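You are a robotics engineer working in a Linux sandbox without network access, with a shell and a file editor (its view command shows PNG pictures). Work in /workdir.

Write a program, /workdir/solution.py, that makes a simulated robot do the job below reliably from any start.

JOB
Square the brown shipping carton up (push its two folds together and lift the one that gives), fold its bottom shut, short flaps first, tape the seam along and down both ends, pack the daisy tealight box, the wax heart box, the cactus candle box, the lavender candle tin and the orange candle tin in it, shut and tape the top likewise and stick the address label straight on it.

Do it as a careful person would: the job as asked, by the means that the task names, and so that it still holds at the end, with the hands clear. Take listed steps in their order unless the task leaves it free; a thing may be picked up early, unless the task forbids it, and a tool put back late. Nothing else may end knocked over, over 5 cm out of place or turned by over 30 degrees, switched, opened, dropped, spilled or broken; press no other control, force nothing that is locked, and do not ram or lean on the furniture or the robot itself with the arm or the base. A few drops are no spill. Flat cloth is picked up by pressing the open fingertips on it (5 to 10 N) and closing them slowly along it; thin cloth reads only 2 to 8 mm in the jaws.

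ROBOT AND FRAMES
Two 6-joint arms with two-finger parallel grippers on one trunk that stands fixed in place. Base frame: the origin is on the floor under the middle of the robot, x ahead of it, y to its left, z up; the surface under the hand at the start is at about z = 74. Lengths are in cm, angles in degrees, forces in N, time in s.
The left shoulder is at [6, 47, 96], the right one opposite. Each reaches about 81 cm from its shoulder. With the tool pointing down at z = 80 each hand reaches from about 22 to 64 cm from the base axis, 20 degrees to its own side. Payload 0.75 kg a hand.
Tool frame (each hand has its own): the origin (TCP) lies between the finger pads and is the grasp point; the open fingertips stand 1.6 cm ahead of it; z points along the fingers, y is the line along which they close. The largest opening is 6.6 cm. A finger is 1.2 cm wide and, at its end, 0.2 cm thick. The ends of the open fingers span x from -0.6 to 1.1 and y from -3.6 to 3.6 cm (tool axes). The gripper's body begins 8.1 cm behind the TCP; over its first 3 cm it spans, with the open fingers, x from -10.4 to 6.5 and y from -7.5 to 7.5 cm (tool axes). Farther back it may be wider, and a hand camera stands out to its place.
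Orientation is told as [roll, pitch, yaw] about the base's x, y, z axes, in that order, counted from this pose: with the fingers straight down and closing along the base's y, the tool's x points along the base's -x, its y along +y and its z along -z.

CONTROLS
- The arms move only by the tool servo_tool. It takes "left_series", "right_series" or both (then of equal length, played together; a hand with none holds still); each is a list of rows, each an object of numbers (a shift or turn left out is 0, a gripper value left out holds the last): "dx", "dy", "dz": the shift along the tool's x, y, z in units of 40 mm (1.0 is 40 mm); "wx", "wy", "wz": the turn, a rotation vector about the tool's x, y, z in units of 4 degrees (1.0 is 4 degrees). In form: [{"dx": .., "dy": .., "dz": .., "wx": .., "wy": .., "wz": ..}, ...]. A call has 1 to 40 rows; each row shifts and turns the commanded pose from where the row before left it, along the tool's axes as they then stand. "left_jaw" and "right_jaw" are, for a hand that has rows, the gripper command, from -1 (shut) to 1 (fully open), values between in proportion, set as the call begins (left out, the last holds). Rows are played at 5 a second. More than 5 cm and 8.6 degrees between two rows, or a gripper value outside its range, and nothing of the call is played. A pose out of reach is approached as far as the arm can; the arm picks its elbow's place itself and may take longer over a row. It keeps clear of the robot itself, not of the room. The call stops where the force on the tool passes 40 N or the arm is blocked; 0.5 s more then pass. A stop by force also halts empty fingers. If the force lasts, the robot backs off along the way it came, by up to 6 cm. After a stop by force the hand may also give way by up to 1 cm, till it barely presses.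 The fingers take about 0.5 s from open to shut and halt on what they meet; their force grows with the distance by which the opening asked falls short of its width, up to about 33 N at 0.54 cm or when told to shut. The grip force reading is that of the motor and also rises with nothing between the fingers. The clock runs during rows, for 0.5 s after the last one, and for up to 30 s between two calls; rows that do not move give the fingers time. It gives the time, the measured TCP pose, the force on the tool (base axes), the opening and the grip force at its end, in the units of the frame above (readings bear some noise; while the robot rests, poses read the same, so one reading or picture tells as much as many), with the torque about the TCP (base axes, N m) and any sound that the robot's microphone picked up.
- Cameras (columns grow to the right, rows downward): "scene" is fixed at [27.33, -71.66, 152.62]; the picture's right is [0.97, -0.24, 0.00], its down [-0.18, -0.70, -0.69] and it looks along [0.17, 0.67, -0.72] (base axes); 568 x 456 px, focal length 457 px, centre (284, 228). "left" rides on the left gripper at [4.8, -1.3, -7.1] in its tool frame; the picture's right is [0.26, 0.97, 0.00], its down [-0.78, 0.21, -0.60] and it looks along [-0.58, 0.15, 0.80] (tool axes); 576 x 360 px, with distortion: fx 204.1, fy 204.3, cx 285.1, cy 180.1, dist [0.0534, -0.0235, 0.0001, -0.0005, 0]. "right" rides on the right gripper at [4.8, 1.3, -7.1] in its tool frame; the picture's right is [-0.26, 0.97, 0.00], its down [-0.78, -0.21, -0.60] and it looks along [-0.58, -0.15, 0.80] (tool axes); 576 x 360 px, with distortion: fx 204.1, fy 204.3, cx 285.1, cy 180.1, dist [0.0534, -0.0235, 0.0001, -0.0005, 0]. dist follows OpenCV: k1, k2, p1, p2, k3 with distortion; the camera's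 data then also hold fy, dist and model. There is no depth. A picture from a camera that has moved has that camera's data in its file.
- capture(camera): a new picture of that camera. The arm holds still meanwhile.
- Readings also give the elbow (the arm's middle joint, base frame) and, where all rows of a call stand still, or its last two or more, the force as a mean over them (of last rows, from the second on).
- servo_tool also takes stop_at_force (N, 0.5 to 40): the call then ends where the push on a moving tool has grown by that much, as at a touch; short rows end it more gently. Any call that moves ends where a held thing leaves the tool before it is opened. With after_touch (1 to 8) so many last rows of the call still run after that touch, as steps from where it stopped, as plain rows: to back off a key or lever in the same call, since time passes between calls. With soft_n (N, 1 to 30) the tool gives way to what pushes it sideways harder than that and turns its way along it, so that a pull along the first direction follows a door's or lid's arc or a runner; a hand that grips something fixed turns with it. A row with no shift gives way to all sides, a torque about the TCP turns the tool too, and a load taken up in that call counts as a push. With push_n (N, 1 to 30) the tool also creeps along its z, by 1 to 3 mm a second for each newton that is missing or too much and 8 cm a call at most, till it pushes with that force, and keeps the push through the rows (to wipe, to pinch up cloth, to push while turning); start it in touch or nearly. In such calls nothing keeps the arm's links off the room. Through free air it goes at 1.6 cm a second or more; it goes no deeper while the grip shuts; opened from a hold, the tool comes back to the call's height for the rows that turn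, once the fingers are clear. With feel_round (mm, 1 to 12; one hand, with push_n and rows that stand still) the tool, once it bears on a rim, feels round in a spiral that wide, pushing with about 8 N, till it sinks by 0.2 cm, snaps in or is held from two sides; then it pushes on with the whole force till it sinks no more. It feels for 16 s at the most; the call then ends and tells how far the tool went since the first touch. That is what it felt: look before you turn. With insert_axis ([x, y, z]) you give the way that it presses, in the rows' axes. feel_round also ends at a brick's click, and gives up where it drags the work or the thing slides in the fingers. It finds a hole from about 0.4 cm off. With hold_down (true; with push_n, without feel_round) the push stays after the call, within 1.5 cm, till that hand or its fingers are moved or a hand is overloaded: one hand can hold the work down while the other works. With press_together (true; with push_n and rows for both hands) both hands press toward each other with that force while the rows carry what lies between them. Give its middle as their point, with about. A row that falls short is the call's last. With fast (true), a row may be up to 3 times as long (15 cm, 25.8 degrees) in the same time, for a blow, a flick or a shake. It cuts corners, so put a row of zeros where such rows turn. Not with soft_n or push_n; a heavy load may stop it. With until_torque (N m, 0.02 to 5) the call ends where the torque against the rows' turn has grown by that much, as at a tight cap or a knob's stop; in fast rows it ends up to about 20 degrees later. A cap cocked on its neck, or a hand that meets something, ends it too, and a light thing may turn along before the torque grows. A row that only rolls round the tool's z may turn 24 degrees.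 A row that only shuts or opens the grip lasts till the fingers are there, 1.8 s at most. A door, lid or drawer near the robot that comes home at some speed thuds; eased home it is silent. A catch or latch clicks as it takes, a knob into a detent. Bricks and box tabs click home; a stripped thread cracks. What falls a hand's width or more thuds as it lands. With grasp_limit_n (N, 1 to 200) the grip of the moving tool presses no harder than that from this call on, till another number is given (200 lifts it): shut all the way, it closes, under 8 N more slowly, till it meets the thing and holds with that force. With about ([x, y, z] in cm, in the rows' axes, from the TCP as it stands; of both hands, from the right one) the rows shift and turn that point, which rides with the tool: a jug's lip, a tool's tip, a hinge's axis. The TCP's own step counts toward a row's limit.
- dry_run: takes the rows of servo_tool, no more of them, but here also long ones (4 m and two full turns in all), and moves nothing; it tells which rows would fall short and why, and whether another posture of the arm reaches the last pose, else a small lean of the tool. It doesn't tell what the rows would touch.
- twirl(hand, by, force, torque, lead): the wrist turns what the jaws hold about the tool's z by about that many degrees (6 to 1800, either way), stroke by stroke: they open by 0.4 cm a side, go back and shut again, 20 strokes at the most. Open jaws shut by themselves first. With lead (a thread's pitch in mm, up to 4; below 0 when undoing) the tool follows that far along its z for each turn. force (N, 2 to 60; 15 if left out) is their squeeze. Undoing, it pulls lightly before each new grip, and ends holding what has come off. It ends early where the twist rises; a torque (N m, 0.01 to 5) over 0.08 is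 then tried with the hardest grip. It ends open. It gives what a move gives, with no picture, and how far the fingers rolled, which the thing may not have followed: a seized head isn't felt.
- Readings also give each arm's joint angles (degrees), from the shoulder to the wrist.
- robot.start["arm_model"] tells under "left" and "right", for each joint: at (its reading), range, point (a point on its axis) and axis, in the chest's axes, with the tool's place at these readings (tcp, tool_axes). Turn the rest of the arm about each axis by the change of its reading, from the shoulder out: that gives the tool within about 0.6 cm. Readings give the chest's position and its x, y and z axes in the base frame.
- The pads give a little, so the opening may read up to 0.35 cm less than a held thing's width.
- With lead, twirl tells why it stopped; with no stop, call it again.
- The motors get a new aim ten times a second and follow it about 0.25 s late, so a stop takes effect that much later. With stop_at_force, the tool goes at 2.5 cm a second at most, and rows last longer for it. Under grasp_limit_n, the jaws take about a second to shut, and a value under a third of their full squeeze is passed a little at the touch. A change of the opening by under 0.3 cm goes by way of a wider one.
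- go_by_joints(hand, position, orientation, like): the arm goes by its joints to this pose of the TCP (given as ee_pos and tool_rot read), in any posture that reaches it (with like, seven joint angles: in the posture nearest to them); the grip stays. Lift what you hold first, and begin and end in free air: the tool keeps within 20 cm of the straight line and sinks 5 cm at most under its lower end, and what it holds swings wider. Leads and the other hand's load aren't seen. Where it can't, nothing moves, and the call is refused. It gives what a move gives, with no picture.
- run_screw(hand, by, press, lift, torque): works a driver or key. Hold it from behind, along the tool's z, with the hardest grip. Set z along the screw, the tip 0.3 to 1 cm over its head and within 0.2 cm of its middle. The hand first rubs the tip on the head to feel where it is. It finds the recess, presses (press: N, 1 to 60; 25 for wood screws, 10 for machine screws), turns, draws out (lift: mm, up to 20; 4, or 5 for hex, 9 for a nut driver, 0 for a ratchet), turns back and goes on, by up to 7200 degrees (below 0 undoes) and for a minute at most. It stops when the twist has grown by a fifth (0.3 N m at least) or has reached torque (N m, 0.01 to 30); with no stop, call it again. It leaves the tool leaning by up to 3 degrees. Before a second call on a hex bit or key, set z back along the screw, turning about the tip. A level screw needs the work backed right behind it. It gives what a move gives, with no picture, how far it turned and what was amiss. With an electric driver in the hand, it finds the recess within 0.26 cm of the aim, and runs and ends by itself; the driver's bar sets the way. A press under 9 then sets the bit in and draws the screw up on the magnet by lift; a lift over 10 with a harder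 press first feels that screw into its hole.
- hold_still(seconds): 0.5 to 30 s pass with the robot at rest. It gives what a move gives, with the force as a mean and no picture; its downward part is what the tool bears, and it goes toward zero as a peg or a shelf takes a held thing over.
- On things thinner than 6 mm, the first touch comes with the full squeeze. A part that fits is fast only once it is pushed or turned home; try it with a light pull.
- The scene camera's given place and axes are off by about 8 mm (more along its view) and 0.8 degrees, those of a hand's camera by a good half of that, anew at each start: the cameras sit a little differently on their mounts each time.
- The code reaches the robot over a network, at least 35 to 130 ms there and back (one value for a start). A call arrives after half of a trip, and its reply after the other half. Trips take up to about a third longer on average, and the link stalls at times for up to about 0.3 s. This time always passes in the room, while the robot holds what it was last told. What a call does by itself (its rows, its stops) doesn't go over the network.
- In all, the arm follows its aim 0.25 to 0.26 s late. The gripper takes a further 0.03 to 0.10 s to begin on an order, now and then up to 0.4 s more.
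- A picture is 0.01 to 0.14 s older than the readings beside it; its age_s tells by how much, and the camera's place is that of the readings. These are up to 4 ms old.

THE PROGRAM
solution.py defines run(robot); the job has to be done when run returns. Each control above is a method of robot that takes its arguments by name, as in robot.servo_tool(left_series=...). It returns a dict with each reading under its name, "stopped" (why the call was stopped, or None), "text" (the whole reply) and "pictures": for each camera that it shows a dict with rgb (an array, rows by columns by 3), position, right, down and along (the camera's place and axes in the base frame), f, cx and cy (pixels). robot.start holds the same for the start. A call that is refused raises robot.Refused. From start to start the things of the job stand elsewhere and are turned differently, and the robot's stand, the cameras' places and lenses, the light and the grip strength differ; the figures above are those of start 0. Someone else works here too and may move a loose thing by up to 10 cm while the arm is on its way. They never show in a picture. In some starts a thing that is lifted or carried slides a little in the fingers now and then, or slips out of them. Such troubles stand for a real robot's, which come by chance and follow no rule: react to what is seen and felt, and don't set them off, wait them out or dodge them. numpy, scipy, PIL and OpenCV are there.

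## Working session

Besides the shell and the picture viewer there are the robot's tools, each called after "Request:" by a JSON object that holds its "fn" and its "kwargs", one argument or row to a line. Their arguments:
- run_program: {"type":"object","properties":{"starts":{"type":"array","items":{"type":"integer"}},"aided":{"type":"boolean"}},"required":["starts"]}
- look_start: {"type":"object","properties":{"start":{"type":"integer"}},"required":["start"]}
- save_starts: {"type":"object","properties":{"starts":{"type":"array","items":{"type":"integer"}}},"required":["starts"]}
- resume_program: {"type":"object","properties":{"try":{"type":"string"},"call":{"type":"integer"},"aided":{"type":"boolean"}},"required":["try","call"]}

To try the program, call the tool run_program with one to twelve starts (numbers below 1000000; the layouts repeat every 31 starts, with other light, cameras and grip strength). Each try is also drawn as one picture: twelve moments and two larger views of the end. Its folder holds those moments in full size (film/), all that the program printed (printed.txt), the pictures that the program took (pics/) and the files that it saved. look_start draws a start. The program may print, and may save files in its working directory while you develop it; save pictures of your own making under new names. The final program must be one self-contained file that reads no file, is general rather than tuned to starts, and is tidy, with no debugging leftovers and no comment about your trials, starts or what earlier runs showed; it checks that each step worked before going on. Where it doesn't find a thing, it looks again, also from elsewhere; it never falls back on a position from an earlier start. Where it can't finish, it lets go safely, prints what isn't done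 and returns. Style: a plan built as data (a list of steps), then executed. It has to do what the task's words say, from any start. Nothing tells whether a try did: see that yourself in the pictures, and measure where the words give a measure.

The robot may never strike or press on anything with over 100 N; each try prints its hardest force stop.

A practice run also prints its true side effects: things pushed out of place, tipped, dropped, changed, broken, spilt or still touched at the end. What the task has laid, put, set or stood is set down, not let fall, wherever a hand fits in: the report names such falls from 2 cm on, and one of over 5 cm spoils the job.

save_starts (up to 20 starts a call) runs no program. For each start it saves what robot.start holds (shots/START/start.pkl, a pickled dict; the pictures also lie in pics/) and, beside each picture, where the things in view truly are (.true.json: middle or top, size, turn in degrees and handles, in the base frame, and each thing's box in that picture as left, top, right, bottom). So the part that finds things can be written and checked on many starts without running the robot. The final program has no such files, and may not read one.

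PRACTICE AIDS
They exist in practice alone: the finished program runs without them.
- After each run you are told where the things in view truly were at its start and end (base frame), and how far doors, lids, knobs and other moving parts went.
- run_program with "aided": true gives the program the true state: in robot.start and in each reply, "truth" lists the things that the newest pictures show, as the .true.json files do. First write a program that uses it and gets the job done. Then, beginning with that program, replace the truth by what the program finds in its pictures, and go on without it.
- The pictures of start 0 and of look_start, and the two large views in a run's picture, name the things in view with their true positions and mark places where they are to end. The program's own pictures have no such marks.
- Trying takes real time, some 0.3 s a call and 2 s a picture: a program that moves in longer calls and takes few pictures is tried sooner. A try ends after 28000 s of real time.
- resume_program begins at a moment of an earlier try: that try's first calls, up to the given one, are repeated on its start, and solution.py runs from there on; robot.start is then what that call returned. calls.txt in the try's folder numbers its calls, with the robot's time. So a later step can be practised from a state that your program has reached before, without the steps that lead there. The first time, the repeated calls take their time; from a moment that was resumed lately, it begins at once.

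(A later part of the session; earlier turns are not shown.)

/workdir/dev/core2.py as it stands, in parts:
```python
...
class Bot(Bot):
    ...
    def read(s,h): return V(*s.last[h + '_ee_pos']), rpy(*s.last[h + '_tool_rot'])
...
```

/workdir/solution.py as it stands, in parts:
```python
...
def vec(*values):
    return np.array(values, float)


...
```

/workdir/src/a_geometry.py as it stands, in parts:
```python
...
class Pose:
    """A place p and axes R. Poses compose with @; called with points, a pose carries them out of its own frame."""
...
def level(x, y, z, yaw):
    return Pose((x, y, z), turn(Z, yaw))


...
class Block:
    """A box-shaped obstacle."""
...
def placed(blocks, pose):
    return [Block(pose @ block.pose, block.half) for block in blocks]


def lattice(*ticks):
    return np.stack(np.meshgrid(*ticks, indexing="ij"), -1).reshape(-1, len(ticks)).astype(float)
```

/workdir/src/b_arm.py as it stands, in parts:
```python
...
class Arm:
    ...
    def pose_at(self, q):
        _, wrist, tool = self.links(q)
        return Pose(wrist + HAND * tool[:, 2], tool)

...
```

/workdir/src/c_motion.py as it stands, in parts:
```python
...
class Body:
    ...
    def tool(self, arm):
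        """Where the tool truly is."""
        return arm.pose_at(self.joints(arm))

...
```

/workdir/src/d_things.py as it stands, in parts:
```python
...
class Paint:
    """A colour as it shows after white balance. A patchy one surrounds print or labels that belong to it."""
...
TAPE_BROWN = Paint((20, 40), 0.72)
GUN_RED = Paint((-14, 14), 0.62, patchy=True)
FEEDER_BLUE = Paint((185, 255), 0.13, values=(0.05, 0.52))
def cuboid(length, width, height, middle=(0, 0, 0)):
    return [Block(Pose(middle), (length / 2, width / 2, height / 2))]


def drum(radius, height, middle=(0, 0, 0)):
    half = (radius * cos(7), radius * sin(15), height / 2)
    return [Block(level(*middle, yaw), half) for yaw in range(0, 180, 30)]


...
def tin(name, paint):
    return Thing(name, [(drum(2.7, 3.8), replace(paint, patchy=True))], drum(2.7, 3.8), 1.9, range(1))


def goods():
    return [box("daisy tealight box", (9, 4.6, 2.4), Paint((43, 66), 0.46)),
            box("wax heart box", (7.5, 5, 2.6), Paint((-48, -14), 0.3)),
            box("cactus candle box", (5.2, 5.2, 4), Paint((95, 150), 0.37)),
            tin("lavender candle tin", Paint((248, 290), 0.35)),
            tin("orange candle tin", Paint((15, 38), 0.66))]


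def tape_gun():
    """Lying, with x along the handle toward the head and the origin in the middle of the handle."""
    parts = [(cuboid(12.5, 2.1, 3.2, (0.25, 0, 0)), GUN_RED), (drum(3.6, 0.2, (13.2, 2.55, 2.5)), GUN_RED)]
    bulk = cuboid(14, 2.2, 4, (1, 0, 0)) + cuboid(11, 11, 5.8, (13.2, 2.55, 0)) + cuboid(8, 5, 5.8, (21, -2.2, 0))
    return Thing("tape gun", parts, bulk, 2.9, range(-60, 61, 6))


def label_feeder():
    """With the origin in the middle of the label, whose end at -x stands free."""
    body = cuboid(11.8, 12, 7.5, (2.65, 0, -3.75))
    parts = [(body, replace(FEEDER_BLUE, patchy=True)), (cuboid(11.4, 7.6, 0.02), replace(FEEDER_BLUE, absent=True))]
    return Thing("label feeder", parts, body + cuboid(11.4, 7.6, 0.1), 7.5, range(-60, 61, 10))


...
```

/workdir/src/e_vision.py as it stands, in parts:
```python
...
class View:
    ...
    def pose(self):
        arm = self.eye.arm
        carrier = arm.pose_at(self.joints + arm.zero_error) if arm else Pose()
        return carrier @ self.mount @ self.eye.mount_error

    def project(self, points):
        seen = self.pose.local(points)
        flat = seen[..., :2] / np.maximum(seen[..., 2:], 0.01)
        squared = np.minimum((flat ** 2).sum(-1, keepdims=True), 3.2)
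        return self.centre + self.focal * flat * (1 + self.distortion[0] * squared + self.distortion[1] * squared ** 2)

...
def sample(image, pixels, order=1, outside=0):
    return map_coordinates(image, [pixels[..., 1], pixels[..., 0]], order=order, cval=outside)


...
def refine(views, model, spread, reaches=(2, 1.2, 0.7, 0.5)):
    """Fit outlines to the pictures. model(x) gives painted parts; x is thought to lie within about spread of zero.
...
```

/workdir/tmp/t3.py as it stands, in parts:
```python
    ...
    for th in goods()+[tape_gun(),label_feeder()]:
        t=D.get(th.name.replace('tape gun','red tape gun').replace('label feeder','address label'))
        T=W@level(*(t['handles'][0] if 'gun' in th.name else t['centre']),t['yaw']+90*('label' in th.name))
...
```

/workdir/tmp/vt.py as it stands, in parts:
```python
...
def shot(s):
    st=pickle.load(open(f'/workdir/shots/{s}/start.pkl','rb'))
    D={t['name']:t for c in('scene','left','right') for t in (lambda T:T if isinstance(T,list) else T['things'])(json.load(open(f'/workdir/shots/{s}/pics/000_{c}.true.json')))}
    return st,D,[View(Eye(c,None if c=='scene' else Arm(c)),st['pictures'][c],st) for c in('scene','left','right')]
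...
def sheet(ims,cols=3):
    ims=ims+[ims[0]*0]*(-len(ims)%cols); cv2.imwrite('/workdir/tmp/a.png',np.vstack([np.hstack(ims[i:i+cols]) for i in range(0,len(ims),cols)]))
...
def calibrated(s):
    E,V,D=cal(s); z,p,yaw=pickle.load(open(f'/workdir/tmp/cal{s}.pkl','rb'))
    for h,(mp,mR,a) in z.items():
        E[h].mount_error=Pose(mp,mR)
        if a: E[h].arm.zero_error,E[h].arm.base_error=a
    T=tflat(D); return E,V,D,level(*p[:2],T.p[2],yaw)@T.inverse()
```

View /workdir/tmp/a.png

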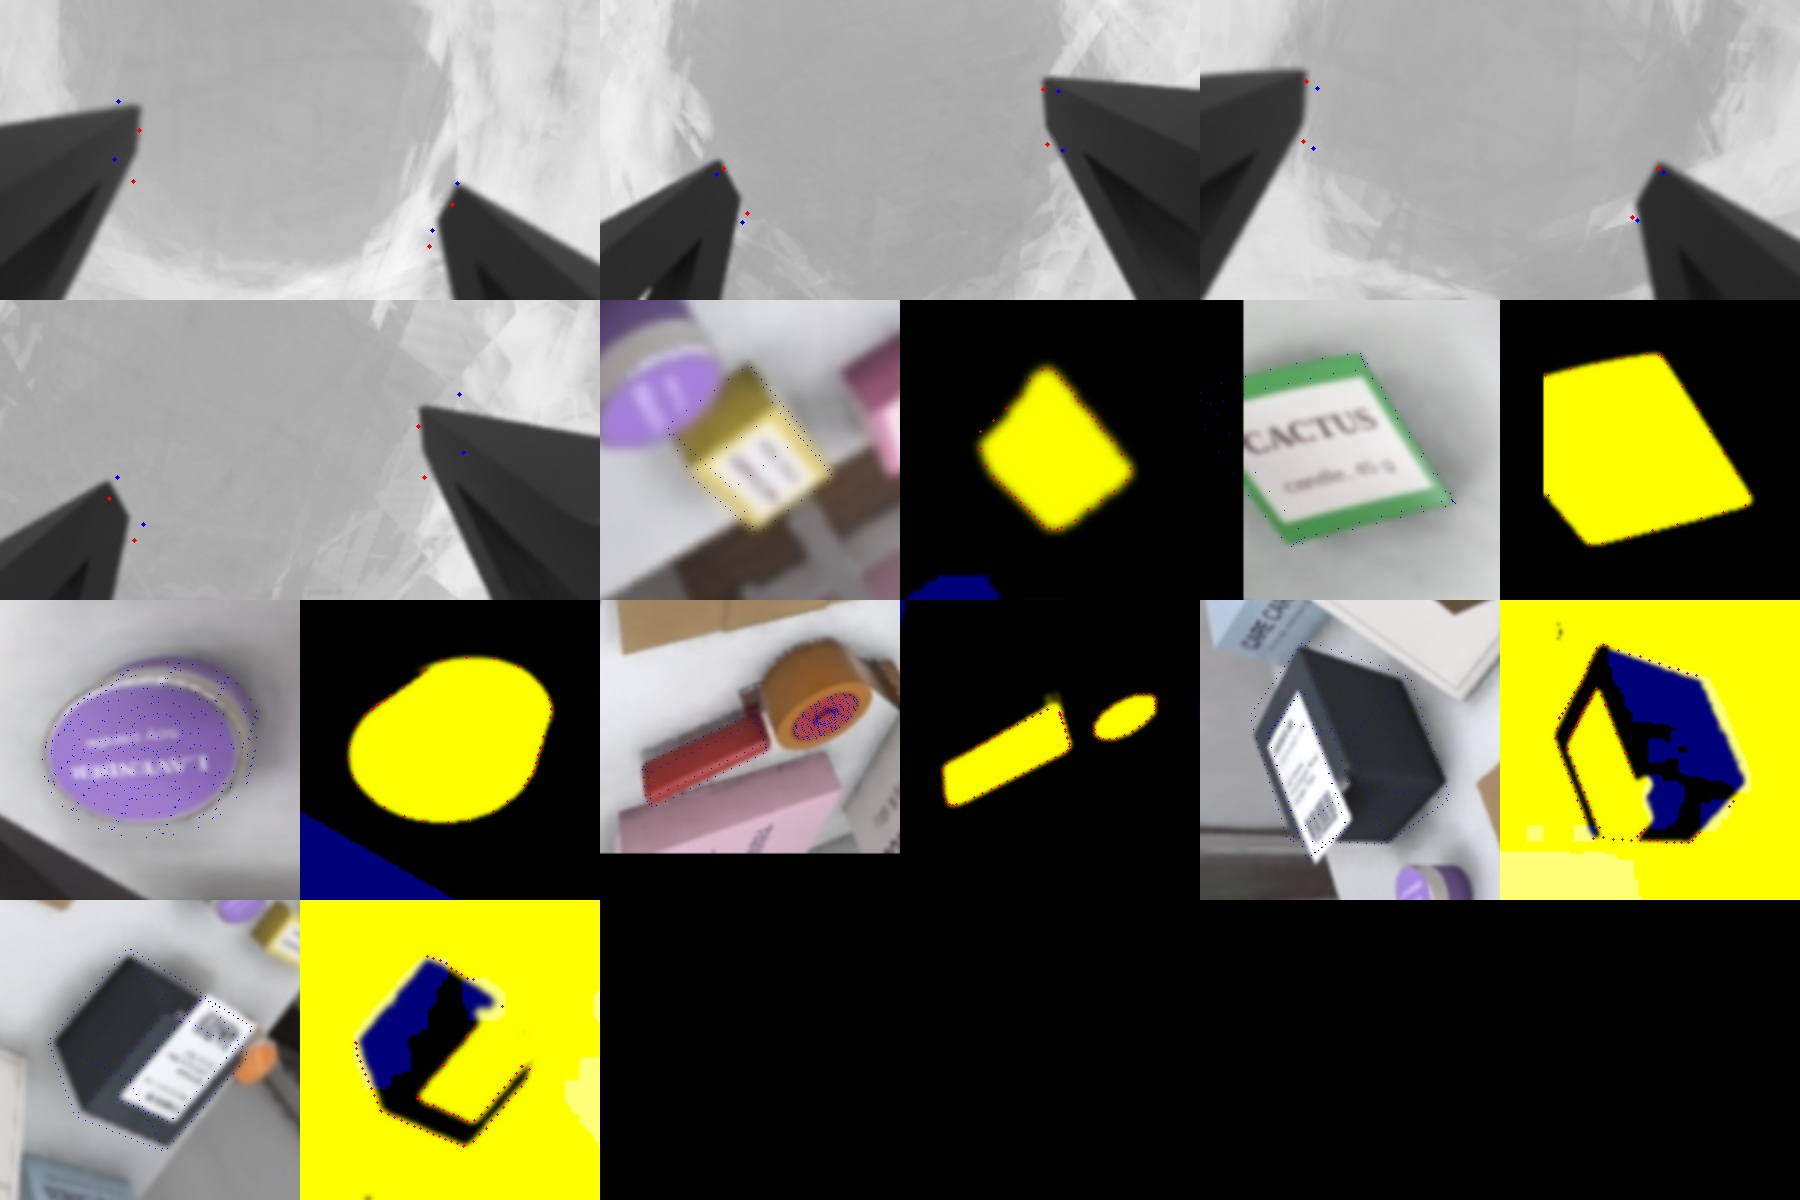

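```bash
cd /workdir/tmp && cat > t4.py <<'E'
from vt import *
def tipxy(v,val):
    a=v.eye.arm; tool=a.pose_at(v.joints+a.zero_error); out=[]
    for side in(1,-1):
        g=lattice(np.arange(-2,1.5,.03),side*np.arange(2,4.5,.03),(1.6,)); d=sample(val,v.project(tool(g)))
        k=g[d<(np.percentile(d,3)+np.median(d))/2]
        if np.median(d)<.55 or not len(k): out+=[np.nan]*2; continue
        out+=list(k[np.argmin(k[:,0]+side*k[:,1]),:2])
    return out
R={1:[],2:[]}
for s in range(31):
    st,D,V=shot(s)
    for i in R: R[i].append(tipxy(V[i],V[i].value))
for i in R: r=np.array(R[i]); print(np.nanmedian(r,0),np.nanpercentile(r,84,axis=0)-np.nanmedian(r,0),np.isnan(r).sum(0))
for s in(11,25):
    E,V,D,W=calibrated(s)
    for h in'lr':
        A=[v for v in V if v.eye is E[h]]; print(s,h,np.array(tipxy(A[0],np.percentile([a.value for a in A],80,axis=0))))
    t=D['red tape gun']; T=W@level(*t['handles'][0],t['yaw'])
    m=lambda x:[(placed([Block(Pose((.25+x[0],x[1],x[2]),np.diag(1+x[3:6]/(12.5,2.1,3.2))),(6.25,1.05,1.6))],T),GUN_RED)]
    class B2(Block):
        def pierced(s,e,p): k=np.linalg.norm(s.pose.R,axis=0); return Block(Pose(s.pose.p,s.pose.R/k),s.half*k).pierced(e,p)
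    def fit(blocks,mid,size,paint,T,A):
        m=lambda x:[([B2(T@Pose(mid+x[:3],np.diag(1+x[3:6]/size))@b.pose,b.half) for b in blocks],paint)]
        x,d,k=refine(A,m,[.6]*6,(1.2,.8,.5,.4)); print('  ',mid+x[:3],size+x[3:],d.max(),round(k,2))
    fit(cuboid(12.5,2.1,3.2),vec(.25,0,0),vec(12.5,2.1,3.2),replace(GUN_RED,patchy=False),T,V[::2])
    fit(drum(3.6,.2),vec(13.2,2.55,2.5),vec(7.2,7.2,20),GUN_RED,T,V[::2])
    t=D['address label']; T=W@level(*t['centre'],t['yaw']+90)
    fit(cuboid(11.8,12,7.5),vec(2.65,0,-3.75),vec(11.8,12,7.5),replace(FEEDER_BLUE,patchy=True),T,V)
    t=D['lavender candle tin']; T=W@level(*t['centre'],0)
    fit(drum(2.7,3.8),vec(0,0,0),vec(5.4,5.4,3.8),goods()[3].parts[0][1],T,V)
    t=D['cactus candle box']; T=W@level(*t['centre'],t['yaw'])
    fit(cuboid(5.2,5.2,4),vec(0,0,0),vec(5.2,5.2,4),goods()[2].parts[0][1],T,V)
E
python3 t4.py 2>&1 | grep -v Warn
```

```text
[-0.56  3.74 -2.   -2.  ] [0.81 0.71 0.62 0.  ] [22 22  9  9]
[-2.    3.77 -1.94 -4.43] [0.   0.5  0.76 0.19] [0 0 0 0]
11 l [-1.88  4.49 -2.   -3.98]
11 r [-2.    3.92 -1.94 -4.43]
   [ 0.86 -0.1   0.31] [12.45  1.58  3.16] 0.1369042932085494 0.83
   [13.16  2.82  2.81] [ 7.02  6.91 19.97] 0.5990394421560801 0.77
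   [ 2.94  0.18 -3.81] [10.55 11.68  7.33] 0.10640969444372562 0.71
   [-0.19  0.04  0.12] [4.99 4.92 3.74] 0.06214058419486091 0.96
   [ 0.01 -0.19  0.1 ] [5.08 5.04 3.83] 0.07290114888582554 0.77
25 l [-2.    4.37 -2.   -4.04]
25 r [-2.    3.89 -2.   -4.49]
   [ 0.6  -0.04  0.21] [12.45  1.79  3.  ] 0.0881033530160104 0.92
   [12.91  2.63  2.8 ] [ 6.88  7.05 19.96] 0.5980569913790228 0.95
   [ 3.13  0.06 -3.76] [10.59 11.74  7.27] 0.28590485625635104 0.64
   [-0.09 -0.05  0.15] [4.88 4.83 3.73] 0.061992042126680795 0.94
   [ 0.16 -0.23  0.01] [5.13 4.65 3.79] 0.09288694726059038 0.75
```

```bash
cd /workdir/tmp && python3 - <<'E'
s=open('../src/d_things.py').read()
s=s.replace("(cuboid(12.5, 2.1, 3.2, (0.25, 0, 0)), GUN_RED), (drum(3.6, 0.2, (13.2, 2.55, 2.5)), GUN_RED)","(cuboid(12.5, 1.8, 3.1, (0.6, 0, 0.2)), GUN_RED), (drum(3.55, 0.2, (13.05, 2.7, 2.75)), GUN_RED)")
s=s.replace("GUN_RED = Paint((-14, 14), 0.62, patchy=True)","GUN_RED = Paint((-14, 14), 0.62)")
s=s.replace("cuboid(11.8, 12, 7.5, (2.65, 0, -3.75))","cuboid(10.7, 11.8, 7.4, (3, 0, -3.8))").replace("[(drum(2.7, 3.8), replace","[(drum(2.5, 3.8), replace")
open('../src/d_things.py','w').write(s)
s=open('t4.py').read().split("    t=D['red")[0].replace("k[:,0]+side*k[:,1]","k[:,0]+2.5*side*k[:,1]").replace("np.median(d)","np.percentile(d,75)")
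open('t4.py','w').write(s)
E
python3 t4.py 2>&1 | grep -v Warn; python3 t3.py 2>&1 | grep -E "^(11|25) (lav|tape|label)"
```

```text
[-0.26  2.   -2.   -2.  ] [0.45 0.77 1.29 0.  ] [1 1 2 2]
[-1.94  3.71 -0.11 -3.26] [0.97 0.28 0.25 0.21] [0 0 0 0]
11 l [ 0.16  3.17 -1.97 -3.95]
11 r [-1.94  3.89 -0.2  -3.29]
25 l [-0.26  3.26 -1.88 -3.98]
25 r [-1.94  3.86  0.04 -3.14]
11 lavender 31 z 75.9 miss 0 mean [-0.06 -0.24  0.    0.95] sd [0.09 0.19 0.   0.09] scene [-0.1  -0.17 -0.    1.  ]
11 tape gun 34 z 76.9 miss 0 mean [ 0.24 -0.32  1.82  0.97] sd [0.05 0.14 0.28 0.02] scene [ 0.13 -0.21  1.22  0.97]
11 label fe 0 z 81.5 miss 0 mean [nan nan nan nan] sd [nan nan nan nan] scene [-0.21  0.42  0.06  0.81]
25 lavender 33 z 75.9 miss 0 mean [0.13 0.05 0.   0.91] sd [0.14 0.12 0.   0.07] scene [-0.2  -0.36  0.    1.  ]
25 tape gun 32 z 76.9 miss 1 mean [ 0.02 -0.1   0.09  0.93] sd [0.22 0.14 0.51 0.04] scene [-0.26 -0.17 -0.58  0.87]
25 label fe 0 z 81.5 miss 0 mean [nan nan nan nan] sd [nan nan nan nan] scene [nan nan nan nan]
```

```bash
cd /workdir/tmp && cat > t5.py <<'E'
from vt import *
R=[];ims=[]
for s in range(31):
    st,D,V=shot(s)
    for v in V[:2]:
        T=json.load(open(f'/workdir/shots/{s}/pics/000_{v.eye.name}.true.json')); T=T if isinstance(T,list) else T['things']; t=[t for t in T if 'feeder' in t['name'] and 'box' in t]
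        rgb=cv2.cvtColor(cv2.merge([v.hue,v.saturation,v.value]),cv2.COLOR_HSV2RGB); dark=np.float32(v.value<.5)
        b=cv2.blur((rgb[...,2]-rgb[...,0])*dark,(7,7))/(cv2.blur(v.value*dark,(7,7))+.03); k=np.zeros(b.shape,bool)
        if t:
            l,tp,r,bt=map(int,t[0]['box']); k[max(tp,0):bt,max(l,0):r]=1
            R.append(np.r_[np.percentile(b[k&(dark>0)],[25,50,75]),np.percentile(b[~k&(dark>0)],[90,99])])
            if s%4==1: ims.append(cv2.resize(np.uint8(np.clip(rgb[...,::-1]*200*(1-((b>.06)*dark)[...,None])+((b>.06)*dark)[...,None]*(0,0,255),0,255)),(400,280)))
print(np.percentile(R,[0,10,50,90,100],axis=0).T.round(3).tolist()); sheet(ims[:8],4)
E
python3 t5.py
```

```text
[[-0.067, -0.049, 0.069, 0.097, 0.108], [0.024, 0.038, 0.09, 0.118, 0.127], [0.032, 0.082, 0.113, 0.134, 0.137], [-0.071, -0.05, 0.027, 0.068, 0.078], [-0.035, -0.015, 0.041, 0.074, 0.082]]
```

View /workdir/tmp/a.png

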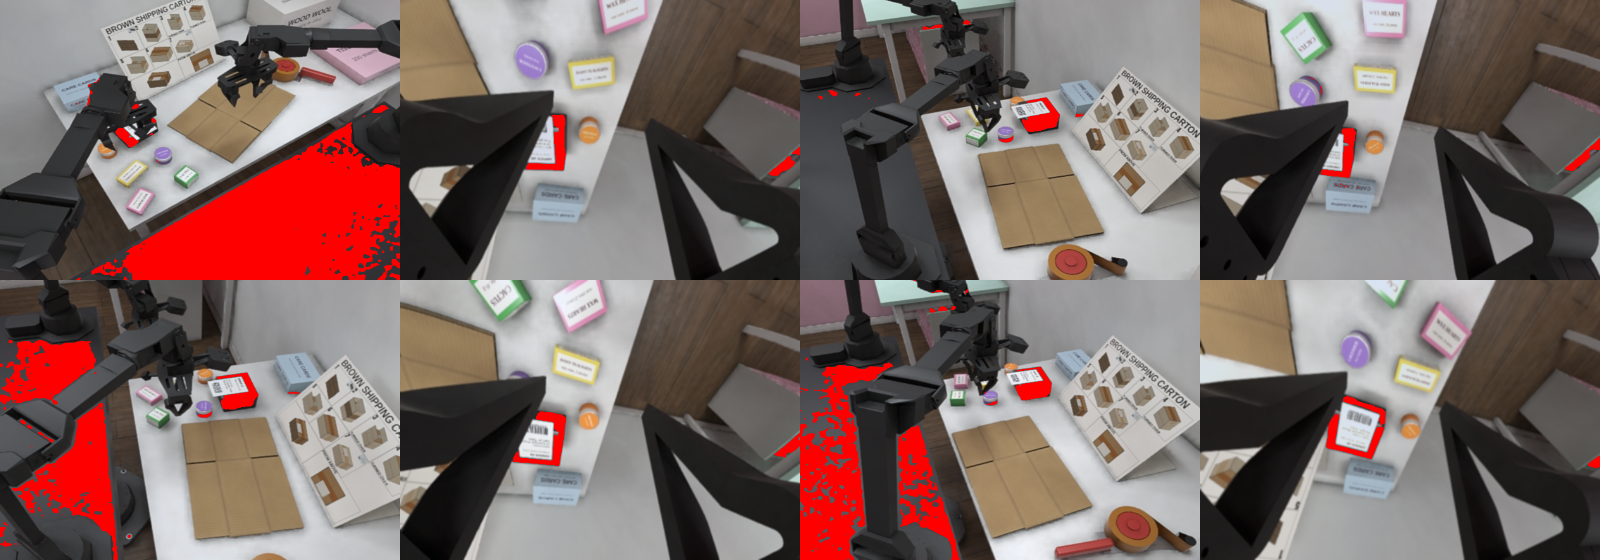

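```bash
cd /workdir; for r in 039 041 042 043 044; do echo "--- $r"; awk '/^def main/{buf=""} {buf=buf $0 "\n"} END{printf "%s", buf}' runs/${r}_start11/solution.py; done; dev/lg runs/039_start11 | cut -c1-150 | head -30; dev/lg runs/042_start11 | cut -c1-150
```

```text
--- 039
def main(robot):
    b=restore(robot,'037_start11',103); R=b.right; L=b.left; C=tbox(b)
    def go(*a,**k): b.move(R,tape_point(b,C,*a),speed=3,turn_rate=15,**k); rol(b,a)
    b.move(L,Press(L.pose,-18*Z))
    for N in(6,8): go(E,0,90,57,N,2)
    go(E,-1.5,90,57,8,2);go(E,-3,90,57,8,2)
    for l in(45,36): go(E,-3,90,l,3,1)
    go(E+3,0,90,36,0,0); b.anchor(R); b.move(L,L.pose.shifted(6*Z)); b.anchor(L)
    b.travel(R,gun_at(C,-16,2,-45,5)@b.grip,tclutter(b)+[Block(C.shifted(-4.2*Z),(12.35,8.85,9.4))]); cap(b,'scene','right'); mark(b)
--- 041
def main(robot):
    b=restore(robot,'040_start11',97); R=b.right; L=b.left; C=tbox(b)
    def go(*a,**k): b.move(R,tape_point(b,C,*a,-.8),speed=3,turn_rate=15,**k); rol(b,a)
    for u in(9,10,11): go(u,H,0,57,7,.5)
    go(12,H,20,60,7,0); go(12.2,5,57,62,7,1); go(12.4,4.7,62,62,7,2); go(12.7,4.1,62,62,7,2)
    go(E,4,80,62,6,3)
    for z in(3.5,2.5,1.5,0): go(E,z,90,62,6,3)
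    mark(b)
    for l in(50,42,36): go(E,0,90,l,4,1)
    go(E+3,2,90,36,0,0); b.anchor(R); b.move(L,L.pose.shifted(6*Z)); b.anchor(L)
    b.travel(R,gun_at(C,-16,2,-45,5)@b.grip,tclutter(b)+[Block(C.shifted(-4.2*Z),(12.35,8.85,9.4))]); cap(b,'scene'); mark(b)
--- 042
def main(robot):
    b=restore(robot,'037_start11',98); R=b.right; L=b.left; C=tbox(b)
    def go(*a,**k): b.move(R,tape_point(b,C,*a,-.5),speed=3,turn_rate=15,**k); rol(b,a)
    b.move(L,Press(L.pose,-18*Z))
    go(E+.3,3.5,90,50,0,0); go(E+.3,2,90,62,0,0); go(E,2,90,62,7,0); cap(b,'scene')
    for z in(1,0,-1): go(E,z,90,62,7,1)
    mark(b)
    for l in(50,42,38): go(E,-1,90,l,5,1)
    go(E+3,0,90,38,0,0); b.anchor(R); b.move(L,L.pose.shifted(6*Z)); b.anchor(L)
    b.travel(R,gun_at(C,-16,2,-45,5)@b.grip,tclutter(b)+[Block(C.shifted(-4.2*Z),(12.35,8.85,9.4))]); cap(b,'scene'); mark(b)
--- 043
def main(robot):
    b=restore(robot,'042_start11',114); R=b.right; L=b.left; C=tbox(b)
    g=pickle.load(open('/workdir/runs/033_start11/cmds.pkl','rb'))[65][1]['red tape gun']; G=Pose(g['handles'][0],turn(Z,g['yaw'])@turn(X,-90)); log(g)
    obs=tclutter(b)+[Block(C.shifted(-4.2*Z),(12.35,8.85,9.4))]
    P=G@Pose((4.5,.7,0),axes_along(vec(sin(35),cos(35),0),-Z))
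    b.travel(R,P.shifted(9*Z),obs); b.move(R,P,speed=4); show(b,arms=[R]); log(b.robot.T['red tape gun']); b.set_jaws(R,5); R.load=np.zeros((0,4)); b.move(R,P.shifted(10*Z)); b.anchor(R); cap(b,'right'); log(b.robot.T['red tape gun']); mark(b)
    t=b.robot.T['address label']; F=level(*t['centre'],t['yaw']+90); d=F.R[:,0]
    A=axes_along(d*cos(35)-Z*sin(35),-Z)
    for x in(-8,-3.9): log('clear',b.clearance(L,L.joints_for(fingertip_at(F(x,0,0),A))[None],obs[-1:],3))
    b.travel(L,fingertip_at(F(-6.7,0,.3),A),obs,3); cap(b,'left','scene')
    b.move(L,fingertip_at(F(-3.9,0,-.1),A),speed=3); show(b,arms=[L]); cap(b,'left','scene'); mark(b)
    b.set_jaws(L,0,.8); log(b.width(L)); cap(b,'left','scene')
    for p in((-5,0,1),(-7,0,4),(-9,2,9),(-11,4,14)): b.move(L,fingertip_at(F(*p),A),speed=3); show(b,arms=[L]); cap(b,'scene'); log(b.robot.T['address label'])
    cap(b,'left'); mark(b)
--- 044
def main(robot):
    b=restore(robot,'043_start11',138); R=b.right; L=b.left; C=tbox(b); U=C.R[:,0]; H=5.2
    obs=tclutter(b,['address label'])+[Block(C.shifted(-4.2*Z),(12.35,8.85,9.4))]
    A=axes_along(-U-.75*Z,-Z); v=4.1; L.load=np.array([(0,0,5,4),(0,0,9,4)])
    b.travel(L,fingertip_at(C(3.5,v,H+10),A),obs); cap(b,'scene','left'); lab(b,C)
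    B=axes_along(-Z+.7*U,C.R[:,1]); B=min((B,B@turn(Z,180)),key=lambda B:abs(R.solve(C(0,v,H+2),B)[0][5]))
    b.travel(R,fingertip_at(C(-9,v,H+4),B),obs,4); cap(b,'right'); mark(b)
    for a in(55,40,25,12,4):
        b.move(L,fingertip_at(C(-1.7+9.5*cos(a),v,H+9.5*sin(a)),A),speed=3); cap(b,'right'); lab(b,C,a)
    b.move(R,fingertip_at(C(0,v,H+2),B)); P=lambda u:Press(fingertip_at(C(u,v,H+.25),B),-8*Z)
    b.move(R,P(0),speed=3); lab(b,C,'press'); b.move(R,P(3),speed=3); lab(b,C,'wipe'); cap(b,'right'); log(b.clearance(R,R.q[None],[],4)); mark(b)
    b.set_jaws(L,1); lab(b,C,'open'); b.move(L,L.pose.shifted(4*U+1.5*Z),speed=2); cap(b,'right'); lab(b,C,'off')
    b.move(L,L.pose.shifted(8*U+4*Z)); b.move(R,P(9),speed=3); lab(b,C,'wipe'); b.move(R,fingertip_at(C(5,v,H+4),B),fingertip_at(C(-8,v,H+6),B)); cap(b,'right','scene'); lab(b,C); mark(b)
#105 (12.35, 0, 90, 57, 6, 2) rol [13.73 0.79 -0.45] ln 54 ax [-3. -2.] ih [0. 4. -3.] box [41.8 -15.3] 132 
#106 (12.35, 0, 90, 57, 8, 2) rol [13.82 0.69 -0.74] ln 52 ax [-3. -2.] ih [0. 6. -2.] box [41.8 -15.3] 132 
#107 (12.35, -1.5, 90, 57, 8, 2) rol [13.59 0.77 -2.19] ln 53 ax [-3. -2.] ih [-0. 6. -2.] box [41.8 -15.3] 132 
#108 (12.35, -3, 90, 57, 8, 2) rol [13.77 0.82 -3.68] ln 52 ax [-4. -2.] ih [0. 6. -2.] box [41.8 -15.3] 132 
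#109 (12.35, -3, 90, 45, 3, 1) rol [14.56 0.51 -3.05] ln 40 ax [-2. -2.] ih [0. 6. -2.] box [41.8 -15.3] 132 
#110 (12.35, -3, 90, 36, 3, 1) rol [15.87 0.44 -2.54] ln 30 ax [-1. -1.] ih [1. 6. -2.] box [41.8 -15.3] 132 
#111 (15.35, 0, 90, 36, 0, 0) rol [18.54 0.4 -0.09] ln 30 ax [-2. -1.] ih [1. 6. -2.] box [41.8 -15.3] 132 
 TEXT 113 ['heard: snap']
== mark 116 t=239.8
wall 26 cpu 2
#100 (12.65, 3.5, 90, 50, 0, 0) rol [14.06 -0.09 4.36] ln 50 ax [-2. -1.] ih [-0.6 -2.1] M -0.45 w 2.17 box [41.8 -15.3] 132 
#101 (12.65, 2, 90, 62, 0, 0) rol [14.19 0.2 2.73] ln 61 ax [-3. -1.] ih [-0.1 -3.] M -0.52 w 2.17 box [41.8 -15.3] 132 
#102 (12.35, 2, 90, 62, 7, 0) rol [13.75 0.28 1.07] ln 58 ax [-2. -2.] ih [6.1 -1.5] M -1.34 w 2.33 box [41.8 -15.3] 132 rip
#104 (12.35, 1, 90, 62, 7, 1) rol [13.82 0.28 0.25] ln 57 ax [-3. -2.] ih [6.3 -2.1] M -0.65 w 2.31 box [41.8 -15.3] 132 rip
#105 (12.35, 0, 90, 62, 7, 1) rol [13.76 -0.02 -0.61] ln 58 ax [-3. -1.] ih [6.1 -1.4] M -0.63 w 2.31 box [41.8 -15.3] 132 
#106 (12.35, -1, 90, 62, 7, 1) rol [13.74 0.07 -1.66] ln 57 ax [-3. -1.] ih [6.1 -1.8] M -0.61 w 2.31 box [41.8 -15.3] 132 
== mark 106 t=216.1
#107 (12.35, -1, 90, 50, 5, 1) rol [13.73 0.04 -1.3] ln 46 ax [-2. -2.] ih [5.9 -1.7] M -0.25 w 2.29 box [41.8 -15.3] 132 
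 TEXT 108 ['heard: snap']
#108 (12.35, -1, 90, 42, 5, 1) rol [14.02 -0.03 -1.02] ln 38 ax [-2. -2.] ih [6.2 -1.3] M -0.34 w 2.29 box [41.8 -15.3] 132 snap
#109 (12.35, -1, 90, 38, 5, 1) rol [14.29 0.1 -0.64] ln 34 ax [-1. -2.] ih [6.3 -1.9] M -0.34 w 2.29 box [41.8 -15.3] 132 
#110 (15.35, 0, 90, 38, 0, 0) rol [18.49 -0.29 -0.06] ln 32 ax [-1. -1.] ih [5.8 -1.6] M -0.25 w 2.29 box [41.8 -15.3] 132 
== mark 114 t=239.0
wall 35 cpu 3
```

```bash
cd /workdir && for r in 036 037 040; do echo "--- $r"; awk '/^def main/{buf=""} {buf=buf $0 "\n"} END{printf "%s", buf}' runs/${r}_start11/solution.py | grep -v "def go"; done; dev/lg runs/036_start11 | grep rol | sed 's/ ax.*box/ box/' | head -12; dev/lg runs/037_start11 | grep rol| sed 's/ ax.*ih/ ih/; s/box.*132//' | head -14;  dev/lg runs/040_start11 | grep rol| sed 's/ ax.*ih/ ih/; s/box.*132//' | head -12
```

```text
--- 036
def main(robot):
    b=restore(robot,'035_start11',76); R=b.right; C=tbox(b)
    go(-E,.2,-90,-55,0,0); go(-E,.2,-90,-55,3,0)
    for z in(1.5,3,H): go(-E,z,-90,-55,3,2)
    for phi in(-67,-45,-22,0): go(-E,H,phi,max(-55,phi-10),4,2)
    for u in(-9,-6,-2): go(u,H,0,-10,5,2)
    relocate(b,C); mark(b)
    for u in(3,8,E): go(u,H,0,-10,5,2)
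    mark(b)
    for phi in(22,45,67,90): go(E,H,phi,min(57,phi-10),4,2)
    for z in(3.5,2,.2): go(E,z,90,57,3,2)
    log(b.clearance(R,R.q[None],[],2.2)); cap(b,'scene'); mark(b)
    for l in(48,42,36,30): go(E,.2,90,l,3,1)
    go(E+3,2,90,30,0,0); cap(b,'scene'); mark(b)
--- 037
def main(robot):
    b=restore(robot,'035_start11',76); R=b.right; C=tbox(b)
    go(-E,0,-90,-55,4,0)
    for z in(1.5,3,4.5): go(-E,z,-90,-55,4,2)
    go(-E,H,-45,-55,5,2)
    go(-12,H,0,-25,7,2)
    for u in(-10,-8,-6): go(u,H,0,-20,9,2)
    for u in(-4,-2): go(u,H,0,-20,13,2)
    relocate(b,C); mark(b)
    for u,l in((0,0),(2,10),(4,20),(6,25),(9,25),(12,25)): go(u,H,0,l,10,2)
    mark(b)
    go(E+.3,4.7,60,40,0,3); go(E+.3,4,90,57,0,2)
    for z in(3.5,2,0): go(E,z,90,57,4,2)
    mark(b)
    for l in(48,42,36,30): go(E,0,90,l,3,1)
    go(E+3,2,90,30,0,0); go(E+3,12,90,30,0,0,-12); cap(b,'scene'); mark(b)
--- 040
def main(robot):
    b=restore(robot,'037_start11',92); R=b.right; L=b.left; C=tbox(b)
    b.move(L,Press(L.pose,-18*Z))
    for u,l,N in((0,0,9),(3,25,9),(6,45,6),(9,57,5)): go(u,H,0,l,N,.5)
    mark(b)
    for u in(10,11,11.5,12): go(u,H,0,57,4,.5)
    for p in(20,40,57): go(12,H,p,57,4,1)
    go(12.2,5,57,57,4,1); go(12.4,4.7,57,57,4,1); go(12.7,4.25,57,57,4,1); go(13,3.8,57,57,4,1)
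    for z in(4,3.5,3,2,1,0): go(E,z,90,57,3,1.5)
    cap(b,'scene'); mark(b)
    for l in(45,38,32): go(E,0,90,l,3,1)
    go(E+3,2,90,32,0,0); b.anchor(R); b.move(L,L.pose.shifted(6*Z)); b.anchor(L)
    b.travel(R,gun_at(C,-16,2,-45,5)@b.grip,tclutter(b)+[Block(C.shifted(-4.2*Z),(12.35,8.85,9.4))]); cap(b,'scene'); mark(b)
#77 (-12.35, 0.2, -90, -55, 0, 0) rol [-13.44 0.36 0.68] lean -55 ih [-0.4 0. -0.8] F=[-21 -16 -5] M=[-0.03 0.21 0.2] e1=-0.1 w=2.16 box [41.6 -15.4] 132 90 [90, 90] 
#78 (-12.35, 0.2, -90, -55, 3, 0) rol [-13.31 0.24 0.7] lean -55 ih [0.1 -0.2 -0.5] F=[-4 1 -4] M=[-0.06 0.83 -0.39] e1=0.7 w=2.17 box [41.6 -15.4] 132 90 [90, 90] rip
#79 (-12.35, 1.5, -90, -55, 3, 2) rol [-13.38 0.37 1.76] lean -56 ih [-0.1 -1.5 -0.3] F=[-2 1 -10] M=[-0.06 1.02 -0.25] e1=0.7 w=2.2 box [41.4 -15.1] 132 90 [90, 90] rip
#80 (-12.35, 3, -90, -55, 3, 2) rol [-13.46 0.37 4.] lean -55 ih [-0. -2.1 -0.2] F=[-6 -3 -10] M=[-0.05 0.78 -0.24] e1=0.7 w=2.2 box [41.4 -15.1] 132 90 [90, 90] 
#81 (-12.35, 5.225, -90, -55, 3, 2) rol [-12.11 0.24 6.93] lean -56 ih [1. -1.8 0.1] F=[-20 -16 -4] M=[0.09 0.19 0.19] e1=0.1 w=2.2 box [41.7 -15.4] 132 90 [90, 90] rip
#82 (-12.35, 5.225, -67, -55, 4, 2) rol [-11.96 0.4 6.89] lean -55 ih [-0.1 -2.2 -0.1] F=[-20 -17 -2] M=[-0.01 0.02 0.16] e1=0.1 w=2.2 box [41.7 -15.4] 132 90 [90, 90] 
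#83 (-12.35, 5.225, -45, -55, 4, 2) rol [-11.89 0.19 6.59] lean -55 ih [0.9 -1.3 -0.1] F=[-20 -17 -3] M=[-0.03 -0.12 0.2] e1=0.1 w=2.2 box [41.7 -15.4] 132 90 [90, 90] 
#84 (-12.35, 5.225, -22, -32, 4, 2) rol [-11.65 0.36 6.49] lean -33 ih [0.4 -0.7 -0.1] F=[-13 -14 0] M=[0.05 -0.17 0.19] e1=0.2 w=2.17 box [41.7 -15.4] 132 90 [90, 90] 
#85 (-12.35, 5.225, 0, -10, 4, 2) rol [-11.21 0.59 6.45] lean -11 ih [-0. -0.3 -0.6] F=[-9 -12 3] M=[0.14 -0.33 0.13] e1=0.1 w=2.17 box [41.7 -15.4] 132 90 [90, 90] 
#86 (-9, 5.225, 0, -10, 5, 2) rol [-8.02 0.56 6.45] lean -11 ih [-0. 0. -0.4] F=[-7 -13 4] M=[0.17 -0.32 0.14] e1=0.3 w=2.17 box [41.7 -15.4] 132 90 [90, 90] 
#87 (-6, 5.225, 0, -10, 5, 2) rol [-4.98 0.65 6.45] lean -11 ih [-0. -0. -0.3] F=[-6 -12 4] M=[0.16 -0.28 0.15] e1=0.3 w=2.17 box [41.7 -15.4] 132 90 [90, 90] 
#88 (-2, 5.225, 0, -10, 5, 2) rol [-1.25 0.58 6.49] lean -11 ih [0. -0.2 -0.6] F=[-5 -13 4] M=[0.19 -0.29 0.12] e1=0.3 w=2.17 box [41.7 -15.4] 132 90 [90, 90] snap
#77 (-12.35, 0, -90, -55, 4, 0) rol [-13.51 0.22 0.42] ln -54 ih [0. -1. -0.]  rip
#78 (-12.35, 1.5, -90, -55, 4, 2) rol [-13.44 0.59 2.] ln -54 ih [0. -2. -0.]  rip
#79 (-12.35, 3, -90, -55, 4, 2) rol [-13.39 0.53 3.63] ln -54 ih [-0. -2. -0.]  
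#80 (-12.35, 4.5, -90, -55, 4, 2) rol [-13.44 0.31 5.02] ln -54 ih [0. -2. 0.]  rip
#81 (-12.35, 5.35, -45, -55, 5, 2) rol [-11.96 0.54 6.46] ln -54 ih [0. -2. -1.]  
#82 (-12, 5.35, 0, -25, 7, 2) rol [-11.09 0.54 6.57] ln -26 ih [-0. 1. -0.]  rip
#83 (-10, 5.35, 0, -20, 9, 2) rol [-9.22 0.69 6.54] ln -21 ih [-0. 1. -0.]  rip
#84 (-8, 5.35, 0, -20, 9, 2) rol [-7.52 0.71 6.45] ln -20 ih [-0. 0. -0.]  rip
#85 (-6, 5.35, 0, -20, 9, 2) rol [-5.43 0.69 6.37] ln -20 ih [1. 0. -0.]  rip
#86 (-4, 5.35, 0, -20, 13, 2) rol [-3.14 1.02 6.43] ln -21 ih [0. 2. -0.]  rip
#87 (-2, 5.35, 0, -20, 13, 2) rol [-0.92 0.91 6.5] ln -22 ih [0. 3. -0.]  rip
#93 (0, 5.35, 0, 0, 10, 2) rol [1.89 1.1 6.38] ln -4 ih [-0. 3. -0.]  rip
#94 (2, 5.35, 0, 10, 10, 2) rol [4.13 1.04 6.45] ln 6 ih [1. 3. -1.]  rip
#95 (4, 5.35, 0, 20, 10, 2) rol [5.43 1.18 6.4] ln 18 ih [-0. 0. -2.]  rip
#94 (0, 5.35, 0, 0, 9, 0.5) rol [1.41 0.22 6.51] ln -3 ih [-0. 4. -0.]  rip
#95 (3, 5.35, 0, 25, 9, 0.5) rol [3.71 0.25 6.34] ln 24 ih [-1. 0. -2.]  rip
#96 (6, 5.35, 0, 45, 6, 0.5) rol [6.93 0.03 6.3] ln 44 ih [-0. -0. -2.]  rip, rip
#97 (9, 5.35, 0, 57, 5, 0.5) rol [9.79 -0.05 6.31] ln 56 ih [1. -1. -2.]  rip
#98 (10, 5.35, 0, 57, 4, 0.5) rol [10.97 -0.12 6.26] ln 56 ih [0. -1. -2.]  
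#99 (11, 5.35, 0, 57, 4, 0.5) rol [11.96 -0.21 6.26] ln 56 ih [0. -0. -2.]  
#100 (11.5, 5.35, 0, 57, 4, 0.5) rol [12.53 -0.18 6.06] ln 56 ih [0. -1. -2.]  
#101 (12, 5.35, 0, 57, 4, 0.5) rol [12.95 -0.16 5.96] ln 56 ih [0. -1. -2.]  
#102 (12, 5.35, 20, 57, 4, 1) rol [13.26 -0.01 5.8] ln 55 ih [0. -0. -2.]  
#103 (12, 5.35, 40, 57, 4, 1) rol [13.01 0.02 5.79] ln 56 ih [1. -0. -2.]  
#104 (12, 5.35, 57, 57, 4, 1) rol [12.84 -0.07 5.97] ln 57 ih [1. 0. -2.]  
#105 (12.2, 5, 57, 57, 4, 1) rol [12.88 0.13 5.83] ln 57 ih [0. -0. -2.]  
```

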